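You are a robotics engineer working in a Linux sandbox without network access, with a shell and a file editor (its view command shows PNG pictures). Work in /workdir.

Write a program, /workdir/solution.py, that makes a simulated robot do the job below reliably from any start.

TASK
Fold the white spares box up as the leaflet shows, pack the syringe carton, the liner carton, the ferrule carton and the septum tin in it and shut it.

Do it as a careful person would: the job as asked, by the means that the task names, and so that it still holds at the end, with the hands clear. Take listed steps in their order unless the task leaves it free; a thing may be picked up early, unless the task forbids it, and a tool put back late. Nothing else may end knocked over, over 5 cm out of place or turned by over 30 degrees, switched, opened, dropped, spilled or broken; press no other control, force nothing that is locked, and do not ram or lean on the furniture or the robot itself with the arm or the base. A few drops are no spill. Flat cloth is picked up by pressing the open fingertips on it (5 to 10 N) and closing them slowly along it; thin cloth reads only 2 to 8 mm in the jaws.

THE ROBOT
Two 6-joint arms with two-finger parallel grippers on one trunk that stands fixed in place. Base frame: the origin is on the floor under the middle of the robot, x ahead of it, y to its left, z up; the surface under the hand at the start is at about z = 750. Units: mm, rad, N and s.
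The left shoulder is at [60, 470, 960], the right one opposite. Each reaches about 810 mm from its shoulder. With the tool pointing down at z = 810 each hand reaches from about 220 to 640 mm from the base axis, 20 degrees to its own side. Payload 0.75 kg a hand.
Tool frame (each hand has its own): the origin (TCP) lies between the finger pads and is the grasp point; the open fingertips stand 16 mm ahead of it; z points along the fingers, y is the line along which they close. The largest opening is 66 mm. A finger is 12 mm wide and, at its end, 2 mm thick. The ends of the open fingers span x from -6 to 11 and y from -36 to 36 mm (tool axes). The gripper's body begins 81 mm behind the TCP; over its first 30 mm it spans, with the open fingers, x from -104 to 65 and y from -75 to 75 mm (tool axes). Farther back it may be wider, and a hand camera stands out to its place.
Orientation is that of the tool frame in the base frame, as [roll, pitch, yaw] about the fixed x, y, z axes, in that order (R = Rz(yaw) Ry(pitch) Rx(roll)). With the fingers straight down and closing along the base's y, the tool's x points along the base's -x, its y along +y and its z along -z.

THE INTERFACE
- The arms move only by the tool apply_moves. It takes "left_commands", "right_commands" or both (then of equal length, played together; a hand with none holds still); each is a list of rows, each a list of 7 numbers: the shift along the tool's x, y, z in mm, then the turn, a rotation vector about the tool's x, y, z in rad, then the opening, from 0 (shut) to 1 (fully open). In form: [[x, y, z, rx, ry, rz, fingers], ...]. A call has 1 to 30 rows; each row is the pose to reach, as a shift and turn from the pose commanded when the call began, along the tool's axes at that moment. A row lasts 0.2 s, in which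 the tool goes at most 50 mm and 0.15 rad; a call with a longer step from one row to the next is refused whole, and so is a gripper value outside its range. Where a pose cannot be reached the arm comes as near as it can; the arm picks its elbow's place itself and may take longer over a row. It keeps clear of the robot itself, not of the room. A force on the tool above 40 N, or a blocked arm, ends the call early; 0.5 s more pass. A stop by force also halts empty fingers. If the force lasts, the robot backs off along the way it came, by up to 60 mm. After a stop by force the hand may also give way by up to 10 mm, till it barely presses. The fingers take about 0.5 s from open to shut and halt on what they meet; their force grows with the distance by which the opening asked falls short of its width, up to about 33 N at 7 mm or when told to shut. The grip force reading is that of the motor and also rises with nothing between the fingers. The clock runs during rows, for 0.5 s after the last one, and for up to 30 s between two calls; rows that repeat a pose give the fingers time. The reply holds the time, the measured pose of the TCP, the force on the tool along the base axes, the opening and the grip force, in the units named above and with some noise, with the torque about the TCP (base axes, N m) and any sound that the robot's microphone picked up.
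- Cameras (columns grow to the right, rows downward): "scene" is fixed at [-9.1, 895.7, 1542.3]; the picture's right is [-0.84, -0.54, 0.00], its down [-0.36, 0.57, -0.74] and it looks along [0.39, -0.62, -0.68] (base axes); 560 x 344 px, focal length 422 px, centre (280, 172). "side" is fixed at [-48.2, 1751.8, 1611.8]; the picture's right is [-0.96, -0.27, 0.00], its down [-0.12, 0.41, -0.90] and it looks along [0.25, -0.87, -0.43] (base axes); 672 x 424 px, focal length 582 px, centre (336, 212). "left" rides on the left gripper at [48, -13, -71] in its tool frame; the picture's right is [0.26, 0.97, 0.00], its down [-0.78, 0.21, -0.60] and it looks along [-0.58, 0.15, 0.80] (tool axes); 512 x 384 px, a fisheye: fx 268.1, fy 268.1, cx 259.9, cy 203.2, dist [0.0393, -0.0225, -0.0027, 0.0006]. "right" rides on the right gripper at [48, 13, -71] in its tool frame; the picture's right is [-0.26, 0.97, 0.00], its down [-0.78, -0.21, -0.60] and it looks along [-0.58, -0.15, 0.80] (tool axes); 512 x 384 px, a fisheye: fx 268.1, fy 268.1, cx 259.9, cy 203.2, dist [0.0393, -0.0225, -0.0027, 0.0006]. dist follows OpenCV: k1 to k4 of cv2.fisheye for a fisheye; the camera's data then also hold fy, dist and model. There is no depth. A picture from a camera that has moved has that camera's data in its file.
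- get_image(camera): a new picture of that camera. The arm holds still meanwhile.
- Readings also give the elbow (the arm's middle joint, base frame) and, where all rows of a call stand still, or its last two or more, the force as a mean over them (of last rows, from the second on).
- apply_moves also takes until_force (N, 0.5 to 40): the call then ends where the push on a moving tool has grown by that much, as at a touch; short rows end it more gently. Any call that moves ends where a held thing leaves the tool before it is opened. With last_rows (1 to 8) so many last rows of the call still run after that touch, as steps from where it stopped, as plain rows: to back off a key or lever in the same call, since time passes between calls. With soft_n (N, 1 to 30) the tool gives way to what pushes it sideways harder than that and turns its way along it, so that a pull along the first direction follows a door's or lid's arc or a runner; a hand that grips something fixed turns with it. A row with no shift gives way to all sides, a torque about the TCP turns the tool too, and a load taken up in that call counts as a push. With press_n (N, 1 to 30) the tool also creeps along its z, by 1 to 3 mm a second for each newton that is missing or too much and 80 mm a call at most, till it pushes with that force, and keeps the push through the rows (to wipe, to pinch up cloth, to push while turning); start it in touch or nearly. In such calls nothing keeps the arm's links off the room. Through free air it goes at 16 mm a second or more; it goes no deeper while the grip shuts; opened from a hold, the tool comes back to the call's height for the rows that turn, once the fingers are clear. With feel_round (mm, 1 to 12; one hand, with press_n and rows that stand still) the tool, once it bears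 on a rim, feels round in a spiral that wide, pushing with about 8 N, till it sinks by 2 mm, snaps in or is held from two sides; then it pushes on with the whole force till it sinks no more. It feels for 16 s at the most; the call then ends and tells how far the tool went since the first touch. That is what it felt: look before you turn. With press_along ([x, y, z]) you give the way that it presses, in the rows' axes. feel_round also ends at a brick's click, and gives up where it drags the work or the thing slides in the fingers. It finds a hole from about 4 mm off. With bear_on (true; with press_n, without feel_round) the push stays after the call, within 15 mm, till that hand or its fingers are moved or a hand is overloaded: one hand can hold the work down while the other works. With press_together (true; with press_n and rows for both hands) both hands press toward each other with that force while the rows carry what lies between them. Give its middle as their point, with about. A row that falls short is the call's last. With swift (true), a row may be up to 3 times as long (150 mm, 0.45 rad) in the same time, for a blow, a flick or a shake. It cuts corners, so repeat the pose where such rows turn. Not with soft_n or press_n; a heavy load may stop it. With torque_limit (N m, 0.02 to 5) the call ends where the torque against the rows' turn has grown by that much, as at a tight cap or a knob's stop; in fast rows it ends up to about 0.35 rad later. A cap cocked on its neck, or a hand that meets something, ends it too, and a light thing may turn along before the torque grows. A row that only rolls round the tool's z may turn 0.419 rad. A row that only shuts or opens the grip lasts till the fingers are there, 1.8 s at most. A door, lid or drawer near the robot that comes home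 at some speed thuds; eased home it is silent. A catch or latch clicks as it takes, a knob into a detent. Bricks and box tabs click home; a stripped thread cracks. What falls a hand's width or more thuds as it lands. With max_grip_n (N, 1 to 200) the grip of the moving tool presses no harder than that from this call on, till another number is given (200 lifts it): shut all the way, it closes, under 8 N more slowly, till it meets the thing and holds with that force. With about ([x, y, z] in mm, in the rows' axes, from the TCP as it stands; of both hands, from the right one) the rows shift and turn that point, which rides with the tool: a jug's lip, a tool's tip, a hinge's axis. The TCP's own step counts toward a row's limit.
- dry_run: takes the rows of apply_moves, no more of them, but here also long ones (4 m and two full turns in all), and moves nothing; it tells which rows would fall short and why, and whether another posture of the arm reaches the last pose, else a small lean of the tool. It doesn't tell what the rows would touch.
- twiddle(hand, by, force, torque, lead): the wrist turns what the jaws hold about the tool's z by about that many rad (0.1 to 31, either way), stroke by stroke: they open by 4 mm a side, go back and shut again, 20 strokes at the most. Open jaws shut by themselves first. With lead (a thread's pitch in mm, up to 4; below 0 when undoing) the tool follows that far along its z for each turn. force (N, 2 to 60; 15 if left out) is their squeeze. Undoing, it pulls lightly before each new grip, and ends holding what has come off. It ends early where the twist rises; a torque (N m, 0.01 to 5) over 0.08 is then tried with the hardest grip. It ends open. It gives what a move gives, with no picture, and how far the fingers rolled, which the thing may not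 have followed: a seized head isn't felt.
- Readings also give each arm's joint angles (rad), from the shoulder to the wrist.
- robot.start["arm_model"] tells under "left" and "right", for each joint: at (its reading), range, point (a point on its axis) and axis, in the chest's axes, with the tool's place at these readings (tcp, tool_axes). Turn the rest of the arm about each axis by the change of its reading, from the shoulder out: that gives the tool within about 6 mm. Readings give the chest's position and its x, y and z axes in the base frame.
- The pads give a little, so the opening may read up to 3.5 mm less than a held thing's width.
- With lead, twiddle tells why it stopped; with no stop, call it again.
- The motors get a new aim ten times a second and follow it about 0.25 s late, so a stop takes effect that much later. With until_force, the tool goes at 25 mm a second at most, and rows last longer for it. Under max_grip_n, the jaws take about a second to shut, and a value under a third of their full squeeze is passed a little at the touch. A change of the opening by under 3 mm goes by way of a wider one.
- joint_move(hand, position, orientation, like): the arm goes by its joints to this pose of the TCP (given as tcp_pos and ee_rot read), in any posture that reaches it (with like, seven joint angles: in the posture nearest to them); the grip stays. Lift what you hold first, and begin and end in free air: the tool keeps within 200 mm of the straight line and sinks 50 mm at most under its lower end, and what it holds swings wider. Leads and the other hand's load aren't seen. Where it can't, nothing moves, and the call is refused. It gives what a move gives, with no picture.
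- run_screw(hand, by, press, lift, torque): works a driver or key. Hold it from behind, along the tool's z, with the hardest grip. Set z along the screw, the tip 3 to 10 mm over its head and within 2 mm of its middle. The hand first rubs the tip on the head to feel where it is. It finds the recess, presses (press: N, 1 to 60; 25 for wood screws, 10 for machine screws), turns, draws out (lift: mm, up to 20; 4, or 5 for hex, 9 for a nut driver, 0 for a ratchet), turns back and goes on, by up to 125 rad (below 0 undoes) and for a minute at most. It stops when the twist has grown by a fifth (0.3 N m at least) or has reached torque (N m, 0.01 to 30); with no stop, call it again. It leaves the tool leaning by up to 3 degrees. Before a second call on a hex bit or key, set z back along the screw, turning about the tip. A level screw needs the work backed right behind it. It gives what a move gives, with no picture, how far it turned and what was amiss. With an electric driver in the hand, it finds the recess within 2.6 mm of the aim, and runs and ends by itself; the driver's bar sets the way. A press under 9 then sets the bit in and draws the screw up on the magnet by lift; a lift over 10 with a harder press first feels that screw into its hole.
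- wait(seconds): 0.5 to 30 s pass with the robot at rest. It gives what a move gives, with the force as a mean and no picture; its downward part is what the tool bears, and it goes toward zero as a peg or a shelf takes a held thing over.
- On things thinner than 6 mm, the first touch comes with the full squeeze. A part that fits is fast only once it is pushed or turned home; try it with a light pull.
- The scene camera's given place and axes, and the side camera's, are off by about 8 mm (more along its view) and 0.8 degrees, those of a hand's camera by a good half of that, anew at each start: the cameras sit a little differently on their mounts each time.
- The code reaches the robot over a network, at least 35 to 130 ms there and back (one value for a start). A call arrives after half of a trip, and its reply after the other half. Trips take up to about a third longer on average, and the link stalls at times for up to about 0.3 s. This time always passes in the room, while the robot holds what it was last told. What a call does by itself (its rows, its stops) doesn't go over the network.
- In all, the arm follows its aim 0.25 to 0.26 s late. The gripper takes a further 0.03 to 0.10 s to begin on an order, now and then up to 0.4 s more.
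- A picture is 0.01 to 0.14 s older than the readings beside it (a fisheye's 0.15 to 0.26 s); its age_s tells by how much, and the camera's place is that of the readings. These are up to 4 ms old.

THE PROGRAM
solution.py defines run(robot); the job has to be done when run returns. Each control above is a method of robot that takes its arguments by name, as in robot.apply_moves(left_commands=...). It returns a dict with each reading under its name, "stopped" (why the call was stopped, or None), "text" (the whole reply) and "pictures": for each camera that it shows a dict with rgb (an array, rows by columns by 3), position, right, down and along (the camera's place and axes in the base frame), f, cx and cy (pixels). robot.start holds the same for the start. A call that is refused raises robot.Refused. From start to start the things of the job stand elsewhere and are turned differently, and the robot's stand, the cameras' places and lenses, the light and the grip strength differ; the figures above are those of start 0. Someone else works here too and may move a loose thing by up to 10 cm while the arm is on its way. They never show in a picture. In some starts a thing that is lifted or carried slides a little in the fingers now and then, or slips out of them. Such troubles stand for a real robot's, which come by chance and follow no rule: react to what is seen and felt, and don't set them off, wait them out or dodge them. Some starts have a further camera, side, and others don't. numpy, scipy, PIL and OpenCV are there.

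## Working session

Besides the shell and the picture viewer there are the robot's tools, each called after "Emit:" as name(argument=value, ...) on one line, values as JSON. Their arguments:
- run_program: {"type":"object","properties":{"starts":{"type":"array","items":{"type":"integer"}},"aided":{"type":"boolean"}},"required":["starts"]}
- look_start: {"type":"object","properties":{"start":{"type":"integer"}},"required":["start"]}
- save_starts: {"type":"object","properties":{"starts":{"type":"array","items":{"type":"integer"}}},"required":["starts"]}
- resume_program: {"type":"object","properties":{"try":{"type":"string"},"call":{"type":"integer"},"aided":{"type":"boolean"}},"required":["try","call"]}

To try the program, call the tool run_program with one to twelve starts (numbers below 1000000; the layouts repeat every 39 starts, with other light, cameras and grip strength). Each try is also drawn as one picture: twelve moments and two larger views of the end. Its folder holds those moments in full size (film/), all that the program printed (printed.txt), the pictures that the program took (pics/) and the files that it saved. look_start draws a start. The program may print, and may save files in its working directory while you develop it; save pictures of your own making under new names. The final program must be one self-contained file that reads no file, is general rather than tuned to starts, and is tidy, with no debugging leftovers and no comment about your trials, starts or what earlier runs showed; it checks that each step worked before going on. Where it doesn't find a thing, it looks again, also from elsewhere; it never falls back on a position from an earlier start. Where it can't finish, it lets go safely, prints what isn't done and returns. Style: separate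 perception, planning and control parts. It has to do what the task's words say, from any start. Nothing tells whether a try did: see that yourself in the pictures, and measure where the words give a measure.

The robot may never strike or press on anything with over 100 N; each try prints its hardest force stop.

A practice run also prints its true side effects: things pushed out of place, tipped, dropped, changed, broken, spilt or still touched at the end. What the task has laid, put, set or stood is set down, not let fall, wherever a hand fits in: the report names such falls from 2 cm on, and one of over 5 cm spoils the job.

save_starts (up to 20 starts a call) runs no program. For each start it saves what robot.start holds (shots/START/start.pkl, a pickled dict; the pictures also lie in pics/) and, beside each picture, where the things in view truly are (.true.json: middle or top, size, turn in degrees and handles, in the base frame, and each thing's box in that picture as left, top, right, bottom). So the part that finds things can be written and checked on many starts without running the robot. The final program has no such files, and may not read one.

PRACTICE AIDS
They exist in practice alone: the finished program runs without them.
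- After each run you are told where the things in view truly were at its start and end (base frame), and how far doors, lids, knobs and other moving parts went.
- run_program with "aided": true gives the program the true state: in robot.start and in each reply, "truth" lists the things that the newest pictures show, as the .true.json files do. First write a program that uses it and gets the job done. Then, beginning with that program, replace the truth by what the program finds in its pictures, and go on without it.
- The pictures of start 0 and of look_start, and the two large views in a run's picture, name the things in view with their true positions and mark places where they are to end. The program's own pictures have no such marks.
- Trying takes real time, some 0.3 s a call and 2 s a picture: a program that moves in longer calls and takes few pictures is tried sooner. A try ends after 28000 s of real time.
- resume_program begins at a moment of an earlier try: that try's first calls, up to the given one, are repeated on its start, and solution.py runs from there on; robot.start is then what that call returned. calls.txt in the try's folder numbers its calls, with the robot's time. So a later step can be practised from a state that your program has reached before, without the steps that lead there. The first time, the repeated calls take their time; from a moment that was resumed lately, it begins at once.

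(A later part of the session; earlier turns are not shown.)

```bash
cd /workdir; export SKIP='jump let_go wait' HIDE='lb rb' W=190; ./tq 095 314 129 175 | cut -c1-190; ./tq 095 348 440 470 | cut -c1-170; grep -n "def joints" -A14 new/d_see.py
```

```text
135 go L(124,-0,96 w66 F-1) @381,305,1,y-18 sr64
136 SEE look_at_flap l 4 0.79 d(-10,-20,y-1) sr63/64
137 go R(170,-648,206 w66 F2) 
138 SEE look_at_flap l 14 0.91 d(-3,-2,y-0) sr64/64
139 go R(167,-668,205 w66 F1) 
140 SEE look_at_flap l 16 0.94 d(-3,-2,y-0) sr64/64
141 go L(-1,0,89 w66 F-2) 
142 SEE drag l 22 0.95 d(-2,-2,y-0)
143 drag L(2,-1,10 w66 F5) R(163,-669,204 w66 F0) 
144 drag L(-3,1,3 w66 F20) 
145 drag L(40,0,2 w66 F13) @419,292,0,y-18 sr63
146 drag L(1,-1,78 w66 F-8) R(121,-668,205 w66 F-0) 
147 go L(10,1,131 w66 F-2) 
148 SEE slide l 30 0.95 d(-2,-1,y-0)
149 go L(116,-1,88 w29 F-2) R(124,-670,205 w66 F0) 
150 fork L(103,0,36 w29 F4) 
151 fork L(105,-0,28 w6 g3 F5) @416,293,0,y-18 sr61
152 fork L(98,-0,30 w2 g34 F12) sr74
153 bend L(75,-1,27 w2 g33 F3) @420,291,0,y-17 sr124
Trying again to fold a side up: left hand out of reach, approached as far as the arm can: row 11 (row 11: the arm can't take that pose from this posture; short by 2.0 mm and 0.07 rad)
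160 go L(125,1,98 w66 F-0) @384,306,1,y-19 sr67
161 SEE look_at_flap l 3 0.75 d(10,1,y1) sr78/67!!
162 go R(149,-679,203 w66 F2) 
163 SEE look_at_flap l 4 0.63 d(13,-1,y-0) sr97/67!!
164 go L(79,-1,99 w40 F-3) R(158,-675,202 w66 F2) 
165 SEE take l 17 0.82 d(-4,-1,y-0) sr97/67!!
166 go R(174,-670,203 w66 F1) 
167 SEE take l 20 0.94 d(-4,-1,y-0) sr97/67!!
168 take L(87,0,41 w26 F5) 
169 take L(87,0,40 w0 g24 F2) 
Trying again to move the box: no hold on side_r
441 go L(9,109,173 w66 F0) R(-54,-68,117 w48 F3) @406,221,1,y-7 
442 SEE see l 28 0.94 d(2,6,y0) f54/53 t49/53!! i54/50 sr112/83!!
443 go L(6,116,174 w66 F-0) R(-54,-218,112 w66 F-6) 
444 SEE see r 17 0.82 d(3,6,y0) f53/53 t49/53 i52/50 sr112/83?!!
Trouble in front: could not lock the front wall
453 go L(52,-4,90 w40 F5) R(-53,-253,174 w66 F3) 
454 SEE take l 15 0.84 d(1,6,y0) sr112/83!!
455 take L(76,-0,36 w26 F4) R(-50,-253,174 w66 F4) 
456 take L(77,0,36 w0 g17 F3) 
Trying again to move the box: no hold on side_r
465 go L(55,-2,94 w40 F-4) R(-51,-288,218 w66 F4) 
466 SEE take l 15 0.84 d(1,6,y0) sr112/83!!
467 take L(77,2,37 w26 F4) 
468 take L(78,2,37 w0 g17 F4) 
Trying again to move the box: no hold on side_r
80:    def joints(self, T, near):
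81-        """The joints that are read when the tool truly has the pose T; None out of reach."""
82-        q = self.chain.inverse(pose(None, -self.belief[self.side + " base"]) @ T, near)
83-        return None if q is None else q - self._terms(q) @ self.belief[self.side + " joints"]
84-
85-    def camera(self, q, x):
86-        """The poses of the tool and its camera at the read joints q."""
87-        at = self.belief.at
88-        tool = self.tool(q, x) @ from_six(x[at["play"]])
89-        return tool, tool @ self.mount @ from_six(x[at[self.side + " mount"]])
90-
91-    def twists(self, q, x):
92-        """For each block of unknowns the camera's twists about the base's origin."""
93-        tool, camera = self.camera(q, x)
94-        return {self.side + " joints": self.chain.jacobian(q, np.zeros(3)) @ self._terms(q),
```

```bash
cd /workdir; sed -n 95,330p new/d_see.py
```

```text
                self.side + " base": np.eye(6, 3), "play": own_twists(tool), self.side + " mount": own_twists(camera)}


def own_twists(T):
    """Twists about the base's origin of shifts along and turns about a frame's own axes."""
    R, p = T[:3, :3], T[:3, 3]
    return np.block([[R, np.cross(p, R.T).T], [np.zeros((3, 3)), R]])


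class Marks:
    """Short pieces of the creases, slots and cut edges of the blank."""

    def __init__(self, piece=19.0):
        rows = []
        for k, (name, p) in enumerate(PANELS.items()):
            joined = [c for c in PANELS.values() if c.parent == name] + ([p] if p.parent else [])
            for a, b, n in zip(p.outline, np.roll(p.outline, -1, 0), p.normals):
                crease = next((c for c in joined if max(abs((e - c.hinge[:2]) @ c.outward[:2]) for e in (a, b)) < 0.1), None)
                length = np.linalg.norm(b - a)
                if (crease is None or crease is p) and length > 12:
                    cuts = np.linspace(2 / length, 1 - 2 / length, max(1, round(length / piece)) + 1)
                    rows += [(k, crease is p, *(a + (b - a) * s), *(a + (b - a) * t), *n) for s, t in zip(cuts, cuts[1:])]
        rows = np.array(rows, float)
        self.panel, self.crease = rows[:, 0].astype(int), rows[:, 1] > 0
        self.a, self.b, self.normal = (np.c_[rows[:, i:i + 2], np.zeros(len(rows))] for i in (2, 4, 6))
        self.parent = np.array([NAMES.index(PANELS[NAMES[k]].parent or "floor") for k in self.panel])
        self.carried = np.array([[carried_by(h, NAMES[k]) for h in HINGES] for k in self.panel])

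    def seen_from(self, poses, eye):
        """Ends of every piece as it shows from a point, the width of its dark line (0: a plain edge)
        and whether the other panels leave it in sight."""
        stack = np.array([poses[n] for n in NAMES])
        R, origin = stack[self.panel, :3, :3], stack[self.panel, :3, 3]
        a, b, out = (np.einsum("nij,nj->ni", R, v) for v in (self.a + Z * CARD / 2, self.b + Z * CARD / 2, self.normal))
        a, b = a + origin, b + origin
        to_eye = eye - (a + b) / 2
        to_eye /= np.linalg.norm(to_eye, axis=1)[:, None]
        own, other = R[:, :, 2], stack[self.parent, :3, 2]
        faces, other_faces, cut_faces = ((v * to_eye).sum(1) for v in (own, other, out))
        inside = self.crease & (faces > 0) & (other_faces > 0)
        outside = self.crease & (faces <= 0) & (other_faces <= 0)
        dark_cut = ~self.crease & (cut_faces > 0.35)
        middle = (own + other) / np.maximum(1 + (own * other).sum(1), 0.5)[:, None]
        rim = np.cross(b - a, to_eye)
        rim *= (np.sign((rim * out).sum(1)) / np.linalg.norm(rim, axis=1))[:, None]
        shift = np.where(self.crease[:, None], rim, own * np.sign(faces)[:, None])
        shift[inside], shift[outside], shift[dark_cut] = middle[inside], -0.8 * middle[outside], 0
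        a, b = a + shift * CARD / 2, b + shift * CARD / 2
        width = np.where(inside, 5.0, np.where(dark_cut, CARD * cut_faces, 0.0))
        grazing = (np.abs(faces) < 0.12) | (outside & ((own * other).sum(1) > 0.9))
        return a, b, width, ~(hidden(a, eye, poses) | hidden(b, eye, poses) | grazing)


def hidden(points, eye, poses, margin=1.5):
    """Which points have a panel between them and the eye."""
    covered = np.zeros(len(points), bool)
    distance = np.linalg.norm(points - eye, axis=1)
    for name, panel in PANELS.items():
        back = inv(poses[name] @ pose(None, Z * CARD / 2))
        p, e = apply(back, points), apply(back, eye)
        share = p[:, 2] / (p[:, 2] - e[2] + 1e-9)
        hit = p + share[:, None] * (e - p)
        covered |= (share * distance > 3) & (share < 1) & (np.abs(p[:, 2]) > 0.4) & (panel.outside(hit[:, :2]) < margin)
    return covered


def colour_masks(view):
    """For each thing the pixels that have its colour, once the light's tint is taken out.
    Glare pales a colour but leaves its chroma; shade dims it but leaves its saturation."""
    rgb = cv2.GaussianBlur(view.rgb.astype(np.float32), (0, 0), 0.6)
    darkest = rgb.min(2)
    white = np.median(rgb[darkest >= np.percentile(darkest, 85)], 0)
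    hue, saturation, value = cv2.split(cv2.cvtColor(rgb / white, cv2.COLOR_RGB2HSV))
    chroma, masks = saturation * value, {}
    for thing in THINGS:
        of_hue = (hue - thing.hues[0]) % 360 < thing.hues[1] - thing.hues[0]
        in_shade = (saturation > 2.7 * thing.chroma) & (chroma > 0.55 * thing.chroma)
        masks[thing] = ndimage.binary_opening(of_hue & ((chroma > thing.chroma) | in_shade), np.ones((2, 2)))
    return masks


def blobs(mask):
    """The pixels of each patch of a mask, the largest first."""
    labels, count = ndimage.label(ndimage.binary_dilation(mask, iterations=3))
    found = [np.argwhere(mask & (labels == k + 1))[:, ::-1] for k in range(count)]
    return sorted((px for px in found if len(px) > 40), key=len, reverse=True)


class EdgeImage:
    """Responses of a picture to dark lines and plain edges, across given pieces of line."""

    STEP = 0.5

    def __init__(self, view):
        self.view = view
        rgb = view.rgb.astype(np.float32)
        self.log = np.log(rgb + 8)
        bright = np.percentile(rgb.max(2), 85)
        dark = ndimage.binary_opening(rgb.max(2) < 0.36 * bright, iterations=3)
        covered = dark.astype(np.uint8)
        for mask in colour_masks(view).values():
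            for px in blobs(mask):
                cv2.fillConvexPoly(covered, cv2.convexHull(px.astype(np.int32)), 1)
        clear = ~ndimage.binary_dilation(covered, iterations=4)
        self.burnt = ndimage.uniform_filter((rgb.min(2) > 243).astype(np.float32), 7)
        clear[:3], clear[-3:], clear[:, :3], clear[:, -3:] = False, False, False, False
        self.clear = clear.astype(np.float32)

    def respond(self, line, normal, width, reach):
        """line: pixels along each piece. Gives the offsets and the response at each of them."""
        pad = 20
        offsets = np.arange(-np.ceil(reach / self.STEP) - pad, np.ceil(reach / self.STEP) + pad + 1) * self.STEP
        px = line[:, :, None, :] + offsets[None, None, :, None] * normal[:, None, None, :]
        strips = self.view.sample(self.log, px)
        profile = 0.5 * (strips.mean(1) + np.median(strips, 1))
        grey = profile.mean(2)
        tint = profile - grey[..., None]
        response = np.zeros(grey.shape)
        scale = np.where(width > 0, np.clip(np.round(0.8 * width) / 2, 1.0, 4.0), 0.0)
        for s in np.unique(scale):
            k, sigma = scale == s, max(s, 1.0) / self.STEP
            if s > 0:
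                response[k] = 2.5 * sigma**2 * ndimage.gaussian_filter1d(grey[k], sigma, 1, order=2)
            else:
                slope, hue = (ndimage.gaussian_filter1d(v[k], sigma, 1, order=1) for v in (grey, tint))
                response[k] = 2.0 * sigma * np.sqrt(slope**2 + 4 * (hue**2).sum(2))
        response *= self.view.sample(self.clear, px).min(1) > 0.99
        return offsets[pad:-pad], response[:, pad:-pad]

    def by_direction(self, count=12):
        """For lines of each direction, how much more than usual the picture shows one near each pixel."""
        grey = cv2.GaussianBlur(self.log.mean(2), (0, 0), 1.2)
        gx, gy = (cv2.Sobel(grey, -1, *order) / 8 for order in ((1, 0), (0, 1)))
        maps = []
        for angle in np.arange(count) * 180 / count:
            stroke = np.zeros((15, 15), np.float32)
            cv2.line(stroke, *[(round(7 + s * cos(angle)), round(7 + s * sin(angle))) for s in (-7, 7)], 1.0)
            across, along = np.float32(cos(angle)) * gy - np.float32(sin(angle)) * gx, np.float32(cos(angle)) * gx + np.float32(sin(angle)) * gy
            line = np.abs(cv2.filter2D(across, -1, stroke / stroke.sum())) - cv2.filter2D(np.abs(along), -1, stroke / stroke.sum())
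            line = cv2.GaussianBlur(cv2.dilate(np.sqrt(np.clip(line / 0.02, 0, 1)) * self.clear, np.ones((5, 5))), (0, 0), 1.5)
            maps.append((line - line[self.clear > 0].mean() - 0.1) * self.clear)
        return np.array(maps)


def best_peaks(offsets, response, spread, floor):
    """For each row the likeliest peak, given how far from zero it may lie: offset and height."""
    left, here, right = response[:, :-2], response[:, 1:-1], response[:, 2:]
    peak = (here > left) & (here >= right) & (here > floor) & (left > 0) & (right > 0)
    score = peak * np.sqrt(np.clip(here, 0, 8 * floor)) * np.exp(-0.5 * (offsets[1:-1] / spread[:, None])**2)
    rows, k = np.arange(len(score)), score.argmax(1)
    a, b, c = left[rows, k], here[rows, k], right[rows, k]
    fine = 0.5 * (a - c) / np.minimum(a - 2 * b + c, -1e-9)
    found = score[rows, k] > 0.01 * np.sqrt(floor)
    return np.where(found, offsets[k + 1] + fine * (offsets[1] - offsets[0]), 0.0), b * found


Fit = collections.namedtuple("Fit", "score share surprise x P")


class Tracker:
    """Fits the jointed model of the box and the fingers' outline to the hand cameras' pictures."""

    PLAY = [0.3, 0.3, 0.3, 0.002, 0.002, 0.002]

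    def __init__(self, chains):
        self.belief = Belief()
        self.eyes = {side: HandEye(self.belief, chain, side) for side, chain in chains.items()}
        self.belief.add("play", self.PLAY)
        self.belief.add("box", [1, 1, 1, 1, 1, 1])
        self.belief.add("folds", np.full(len(HINGES), 1e-3))
        self.marks = Marks()
        self.quality = (0.0, 0.0)

    # ---- state

    def floor(self, x=None):
        b = (self.belief.x if x is None else x)[self.belief.at["box"]]
        return pose(_rz(b[5]), b[:3] + Z * TABLE_Z) @ from_six(vec(0, 0, 0, b[3], b[4], 0))

    def angles(self, x=None):
        return dict(zip(HINGES, np.degrees((self.belief.x if x is None else x)[self.belief.at["folds"]])))

    def poses(self, x=None):
        return panel_poses(self.floor(x), self.angles(x))

    def place_box(self, x, y, yaw, mm, deg):
        self.belief.reset("box", [x, y, 0, 0, 0, np.radians(yaw)], [mm, mm, 0.7, 1e-3, 1e-3, np.radians(deg)])

    def box_may_move(self, mm, deg):
        self.belief.loosen("box", [mm, mm, 0, 0, 0, np.radians(deg)])
        self.belief.loosen("folds", np.where(np.abs(self.belief["folds"]) > 0.1, np.radians(deg / 2), 0.0))

    def camera(self, view, side, near):
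        """The true pose of the hand camera that took a picture."""
        return self.eyes[side].camera(self._joints(view, side, near), self.belief.x)[1]

    def expect(self, hinge, angle, spread):
        i = self.belief.at["folds"][HINGES.index(hinge)]
        self.belief.x[i] = np.radians(angle)
        self.belief.P[i, :] = self.belief.P[:, i] = 0
        self.belief.P[i, i] = np.radians(spread)**2

    # ---- measurements

    def _joints(self, view, side, near):
        eye = self.eyes[side]
        return eye.chain.inverse(view.T @ inv(eye.mount), near)

    def _slopes(self, view, camera, points, normal):
        """Change of each point's pixel, along its normal, for a twist of the point (n x 6)."""
        base = view.project(points, camera)
        g = np.stack([((view.project(points + 0.01 * e, camera) - base) * normal).sum(1) for e in (X, Y, Z)], 1) / 0.01
        return np.c_[g, np.cross(points, g)]

    def _predict(self, view, side, q, x):
        """The pieces in sight: pixels along them, normals, dark widths, pixels per mm and the Jacobian."""
        eye, at, m = self.eyes[side], self.belief.at, self.marks
        camera, poses = eye.camera(q, x)[1], self.poses(x)
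        a, b, width, visible = m.seen_from(poses, camera[:3, 3])
        line = view.project(a[:, None] + (b - a)[:, None] * np.linspace(0.03, 0.97, 9)[None, :, None], camera)
        along = line[:, -1] - line[:, 0]
        length = np.linalg.norm(along, axis=1) + 1e-9
        normal = np.c_[-along[:, 1], along[:, 0]] / length[:, None]
        centre = line[:, 4]
        visible &= (length > 6) & (line.min((1, 2)) > 0) & (centre[:, 0] < view.width) & (centre[:, 1] < view.height)
        slopes = self._slopes(view, camera, (a + b) / 2, normal)
        zoom = np.linalg.norm(slopes[:, :3], axis=1)
        apart = centre[None] - centre[:, None]
        across, lengthwise = (np.abs((apart * v[:, None]).sum(2)) for v in (normal, along / length[:, None]))
        rival = (np.abs(normal @ normal.T) > 0.95) & (lengthwise < 0.55 * length[:, None]) & visible[None]
        rival &= across < np.maximum(3.5, 1.6 * width * zoom)[:, None]
        np.fill_diagonal(rival, False)
        visible &= ~rival.any(1)
        J = np.zeros((len(a), len(x)))
        for block, twists in eye.twists(q, x).items():
            J[:, at[block]] = -slopes @ twists
```

```bash
cd /workdir; sed -n 330,430p new/d_see.py; cat new/j_lid.py
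```

```text
            J[:, at[block]] = -slopes @ twists
        box = own_twists(poses["floor"])
        box[:3, :3] = np.eye(3)
        J[:, at["box"]] = slopes @ box
        for k, name in enumerate(HINGES):
            axis, point = poses[name][:3, :3] @ PANELS[name].axis, apply(poses[name], PANELS[name].hinge)
            J[:, at["folds"][k]] = m.carried[:, k] * (slopes @ np.r_[np.cross(point, axis), axis])
        k = np.flatnonzero(visible)
        return line[k], normal[k], width[k] * zoom[k], zoom[k], J[k]

    def _fit(self, image, side, q):
        """Fits the belief to a picture; gives a score and the share of the expected edges that were found."""
        belief, view = self.belief, image.view
        x, P = belief.x.copy(), belief.P
        for doubt in (1, 0.6, 0.35, 0.2, 0.1, 0.04, 0):
            line, normal, width, zoom, J = self._predict(view, side, q, x)
            clear = view.sample(image.clear, line).min(1) > 0.99 if len(line) else np.zeros(0, bool)
            if clear.sum() < 8:
                return 0.0, 0.0
            noise = np.hypot(np.where(width > 0, 0.5, 0.7), 0.45 * zoom)
            before, now = (np.sqrt(((J @ C) * J).sum(1)) for C in (belief.P, P))
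            spread = np.minimum(np.sqrt((doubt * before)**2 + now**2 + noise**2), 20)
            offsets, response = image.respond(line, normal, width, 3 * spread.max())
            offset, height = best_peaks(offsets, response, 1.3 * spread, 0.018)
            ok = clear & (height > 0)
            reach = 2.5 * np.hypot(noise, 0.4 * doubt * before)
            trust = noise * np.sqrt(1 + 0.03 / np.maximum(height, 1e-3)) * (1 + 2 * doubt)
            x, P, weight = belief.solve(x, J[ok], offset[ok], trust[ok], reach[ok])
        belief.x, belief.P = x, P
        evidence = (weight * np.sqrt(np.minimum(height[ok] / 0.08, 1))).sum()
        found = np.zeros(len(ok), bool)
        found[ok] = weight > 0.5
        expected = max((found | (clear & (view.sample(image.burnt, line).mean(1) < 0.5))).sum(), 8)
        return evidence - 0.4 * expected, found.sum() / expected

    def _search(self, image, side, q, count=6):
        """The likeliest places (x, y, yaw) of a box that has been pushed away, with its folds as they were."""
        view, camera = image.view, self.eyes[side].camera(q, self.belief.x)[1]
        floor, angles, strength = self.floor(), self.angles(), image.by_direction()
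        steps = np.arange(-130, 131, 5.0)
        shifts = np.dstack(np.meshgrid(steps, steps, indexing="ij") + (np.zeros((len(steps),) * 2),))
        turns, scores = np.arange(-30, 31, 3.0), []
        for turn in turns:
            poses = panel_poses(turn_about(floor[:3, 3], Z, turn) @ floor, angles)
            a, b, _, visible = self.marks.seen_from(poses, camera[:3, 3])
            a, b = (view.project(e[visible, None, None] + shifts, camera) for e in (a, b))
            d, middle = b - a, np.round((a + b) / 2).astype(int)
            direction = np.round(np.arctan2(d[..., 1], d[..., 0]) / np.pi * len(strength)).astype(int) % len(strength)
            scores.append(strength[direction, middle[..., 1].clip(0, view.height - 1), middle[..., 0].clip(0, view.width - 1)].sum(0))
        scores = np.array(scores)
        peaks = np.argwhere(scores == ndimage.maximum_filter(scores, 3))
        peaks = peaks[np.argsort(-scores[tuple(peaks.T)])[:count]]
        return [(*(floor[:2, 3] + shifts[i, j, :2]), yaw_of(floor) + turns[k]) for k, i, j in peaks]

    def see_box(self, view, side, near, guesses=({},)):
        """Takes in one picture of the box, trying each guess of some folds' angles; those far from the expected ones
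        need better proof. If no likely one fits well, it tries other errors of the wrist and other places of the box.
        Tells whether the box was found; if not, the belief stays as it was."""
        belief, expected = self.belief, self.angles()
        belief.reset("play", 0.0, self.PLAY)
        image, q, before = EdgeImage(view), self._joints(view, side, near), (belief.x, belief.P)
        wrist = belief.at[side + " joints"][3:6]

        def surprise(guess):
            return min(sum(abs(angle - expected[hinge]) for hinge, angle in guess.items()) / 16, 4.0)

        def assume(guess):
            belief.x, belief.P = before[0].copy(), before[1].copy()
            for hinge, angle in guess.items():
                self.expect(hinge, angle, 5.0)

        def attempt(guess, place=None, wrist_error=0.0):
            assume(guess)
            belief.x[wrist] += wrist_error
            if place:
                self.place_box(*place, 3.0, 1.5)
            score, share = self._fit(image, side, q)
            return Fit(score - surprise(guess), share, surprise(guess), belief.x, belief.P)

        def best_of(fits):
            return max(fits, key=lambda fit: fit.score)

        def place_of(fit):
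            return (*self.floor(fit.x)[:2, 3], yaw_of(self.floor(fit.x)))

        likeliest, unsure_of_wrist = min(guesses, key=surprise), np.diag(belief.P)[wrist].min() > 0.03**2
        best = best_of(attempt(guess) for guess in guesses)
        if best.share < 0.8 and unsure_of_wrist:
            best = best_of([best] + [attempt(likeliest, None, e) for e in itertools.product((-0.05, 0, 0.05), repeat=3)])
        if best.share < 0.78 or best.surprise > 1.5:
            assume(likeliest)
            moved = best_of(attempt(likeliest, place) for place in self._search(image, side, q))
            moved = best_of(attempt(guess, place_of(moved)) for guess in guesses)
            best = moved if moved.score > best.score + 1.5 else best
        self.quality = best[:2]
        found = best.share >= 0.62 and best.score > 1
        belief.x, belief.P = (best.x, best.P) if found else before
        return found

    def see_fingers(self, view, side, opening):
        """Finds how the camera sits on its mount from the outline of the open fingers."""


class Lid(Folder):
    """The right hand holds the box by its front wall while the left one raises the back and creases the wings and the flap."""

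    def pin_box(self):
        def on_ridge(x, z, push=0.0):
            return Crease(self.floor, "front", -1, along=-55).step(xz(x, z), SLANT, 0.5, push=push)

        if not self.right.aim.push:
            self.bring_to(self.bench.place_for_lid(), 25)
            self.robot.go(self.right, on_ridge(20, 110))
            self.robot.travel(self.right, [on_ridge(-15, 64)], speed=80)
            self.robot.move(self.right, [on_ridge(-15, 53, 15)], speed=25, rest=1)

    def unpin_box(self):
        self.robot.move(self.right, [self.right.aim.raised(12), self.right.aim.raised(30).drawn_back(40)], speed=80)

    def see(self, **folds):
        self.look(self.left, lambda: self.in_box((0, 215, 260), (0, -0.4, -1), Y), **folds)

    def square_ear(self, name):
        """The back wall only stands upright if the ears are out of its way."""
        def turn():
            self.pin_box()
            self.roll(name, 160, 5, 95)

        self.until(lambda: self.look_at_ear(name) > 88, turn, 3, "turn a back ear in")

    def lift_by_flap(self):
        arm, robot = self.left, self.robot
        upright = ({"back": 45, "lid": 30, "flap": 20}, {"back": 88, "lid": 35, "flap": 0})
        resting = {"back": 44, "lid": 16, "flap": 20}

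        def pinch():
            self.pin_box()
            self.pinch("flap")

        self.pin_box()
        if self.angle("back") + self.angle("lid") > 12:
            grip = self.take("flap", lambda grip: [grip.step()] + grip.path(*upright))
            steps = grip.path(*upright)
        else:
            self.until(lambda: self.look_at_flap("flap", 70) > self.RAISED, pinch, 8, "lift the lid's flap")
            self.pin_box()
            crease = self.crease("flap", range(-20, 51, 10))()
            radius = self.fork(crease)
            if arm.width > 3.3:     # too loose a hold to lift by, but a flap that stands steeper gives a better one
                self.bend(crease, radius, 104)
                return self.unpin_box()
            grip = Grip.taken(self.floor, {**self.tracker.angles(), "back": 0, "lid": 0, "flap": 90 + self.FORK_TILT}, "flap", arm.aim.T)
            steps = grip.path({"flap": 88}, {"back": 5, "lid": 18, "flap": 67}, *upright)
        robot.move(arm, steps, speed=80, turn=20, rest=1, carrying=True)
        robot.wait(4)
        robot.move(arm, Grip(grip.floor, upright[1], "flap", grip.held).path(resting), speed=80, turn=25, rest=1)
        for name, angle in resting.items():
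            self.tracker.expect(name, angle, 5)
        self.release(arm, 30)

    def raise_back(self):
        def raised():
            self.see(back=(40, 25, 12, 0), lid=(12, 0, 40), flap=(20, 45))
            return self.angle("back") > 33

        for name in ("ear_lb", "ear_rb"):
            self.square_ear(name)
        self.until(raised, self.lift_by_flap, 6, "raise the back wall", act_first=True)

    def fold_wing(self, name):
        """A wing that leans outward would catch on the side wall."""
        def folded():
            self.see(**{name: (90, 75, 60, 40, 20, 0), "flap": (-5, 15)})
            return self.angle(name) > 87

        def fold():
            self.pin_box()
            self.roll(name, 171, 10, 94)

        self.until(folded, fold, 4, "fold a wing in", act_first=True)

    def fold_flap(self):
        """The flap is to stay springy, for it holds the lid shut by pressing on the front wall."""
        def folded():
            self.see(flap=(55, 40, 20, 0))
            return self.angle("flap") > 44

        def fold():
            self.pin_box()
            back = self.angle("back")
            bent, resting = {"back": back - 15, "flap": 100}, {"back": back, "flap": 55}
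            grip = self.take("flap", lambda grip: [grip.step()] + grip.path(bent))
            self.robot.move(self.left, grip.path(bent), rest=1)
            self.robot.wait(3)
            self.robot.move(self.left, Grip(grip.floor, {**grip.angles, **bent}, "flap", grip.held).path(resting))
            self.tracker.expect("flap", 55, 5)
            self.release(self.left, 30)

        self.until(folded, fold, 3, "fold the lid's flap", act_first=True)

    def fold_wings_and_flap(self):
        for name in ("wing_l", "wing_r"):
            self.fold_wing(name)
        self.fold_flap()
        self.unpin_box()
        self.park(self.right)


class Closer(Lid):
    """The left hand pushes the back up and the lid over from behind; the right hand backs the box,
    tucks the flap in behind the front wall and presses the lid down."""

    FOLDS = ("back", "lid", "flap")
    OPEN = [(60, 20, 55), (48, 14, 50), (75, 40, 55), (85, 55, 60)]
    DOWN = [(89, 92, 88), (89, 80, 98), (89, 68, 108), (89, 88, 58)]

    def __init__(self, robot, bench):
        super().__init__(robot, bench)
        self.wing_caught = False

    def plan(self):
        return Closing(self.floor, self.tracker.angles())

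    def tip_lid(self, plan):
        left, right, robot, steps = self.left, self.right, self.robot, plan.pushing_up()
        robot.go(right, plan.in_front(-110, 100, 45))
        robot.travel(right, [plan.in_front(-100, 42, 45)], speed=80)
        robot.travel(right, [plan.in_front(-86.5, 42, 45)], speed=40)
        robot.go(left, steps[0])
        robot.move(left, steps[1:-2], speed=65, rest=1)
        robot.move(left, steps[-2:], speed=40, turn=15, rest=1)
        self.wing_caught = np.linalg.norm(left.pose[:3, 3] - left.aim.T[:3, 3]) > 14
        if self.wing_caught:
            robot.move(left, steps[::-1], speed=65, turn=25)
        robot.move(right, [plan.in_front(-128, 55), plan.in_front(-135, 150)], speed=90, rest=1)

    def tuck_flap(self, plan):
        left, right, robot = self.left, self.right, self.robot
        robot.travel(right, [plan.in_front(-88, 158), plan.on_flap(64, self.angle("flap"), 8)], speed=60)
        robot.move(right, [plan.on_flap(64, 70), plan.in_front(-75, 86), plan.in_front(-62, 82)], speed=25, rest=1)
        for y, z, tilt in ((-61, 72, 33), (-62, 63, 27)):
            robot.move_both({right: [plan.in_front(y, z)], left: [plan.behind(84, 35, tilt)]}, speed=15, turn=10, rest=1)
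        if left.pose[2, 3] - left.aim.T[2, 3] > 8:
            robot.move(right, [plan.in_front(-128, 70)], speed=40)
            raise Trouble("the lid does not come down")
        robot.move(right, [plan.in_front(-85, 68), plan.in_front(-100, 100)], speed=40)
        robot.move(left, [plan.behind(84, 35, 20), plan.behind(83, 35, 17)], speed=40, turn=15, rest=1)
        robot.move(right, [plan.in_front(-66, 80)], speed=60)
        robot.move(right, [plan.in_front(-66, 56, push=9)], speed=25, rest=2)
        robot.move(left, [plan.behind(83, 35, 25), plan.behind(100, 40, 35), plan.behind(110, 140, 35)], speed=50, turn=20)
        robot.move(right, [plan.in_front(-66, 68), plan.in_front(-110, 130)], speed=40)

    def press_down(self):
        """Finishes a lid whose flap is in, but not all the way."""
        self.robot.go(self.left, self.in_box((0, -45, 130), -Z, X))
        self.robot.move(self.left, [self.in_box((0, -55, 56), -Z, X, push=9)], speed=30, rest=2)
        self.robot.move(self.left, [self.in_box((0, -55, 130), -Z, X)], speed=60)

    def close(self):
        if self.angle("back") + self.angle("lid") > 150:
            return self.press_down()
        if self.wing_caught:
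            self.fold_wings_and_flap()
        self.look(self.left, lambda: self.in_box((0, -20, 215), -Z, Y))
        plan = self.plan()
        if min(self.bench.ease(self.right, [plan.in_front(-62, 56)]), self.bench.ease(self.left, plan.pushing_up())) < 0.2:
            self.bring_to(self.bench.place_for_closing())
            plan = self.plan()
        self.tip_lid(plan)
        if not self.wing_caught:
            self.tuck_flap(plan)

    def things_show(self):
        """The green carton does not count, for the lid has a green label."""
        self.robot.go(self.left, self.in_box((0, -40, 230), (-0.2, 0, -1), Y))
        shot = self.robot.shot(self.left)
        fits = [find_thing(shot, thing, self.bench) for thing in THINGS[1:]]
        return any(fit and np.linalg.norm(fit[0].middle - self.floor[:2, 3]) < 140 for fit in fits)

    def is_shut(self):
        """Whether the lid stays down with the hands off it. From a front corner the walls show as well as the lid."""
        self.park(self.right)
        is_open = self.things_show()
        guesses = [dict(zip(self.FOLDS, state)) for state in (self.OPEN if is_open else self.DOWN)]
        for name, angle in guesses[0].items():
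            self.tracker.expect(name, angle, 4)
        self.look(self.left, lambda: self.in_box((0, -20, 215), -Z, Y) if is_open else self.in_box((-105, -130, 140), (0.1, 0.45, -1), Y),
                  8.0, guesses)
        return not is_open and self.angle("back") + self.angle("lid") > 174

    def shut(self):
        self.until(self.is_shut, self.close, 4, "shut the lid", act_first=True)
```

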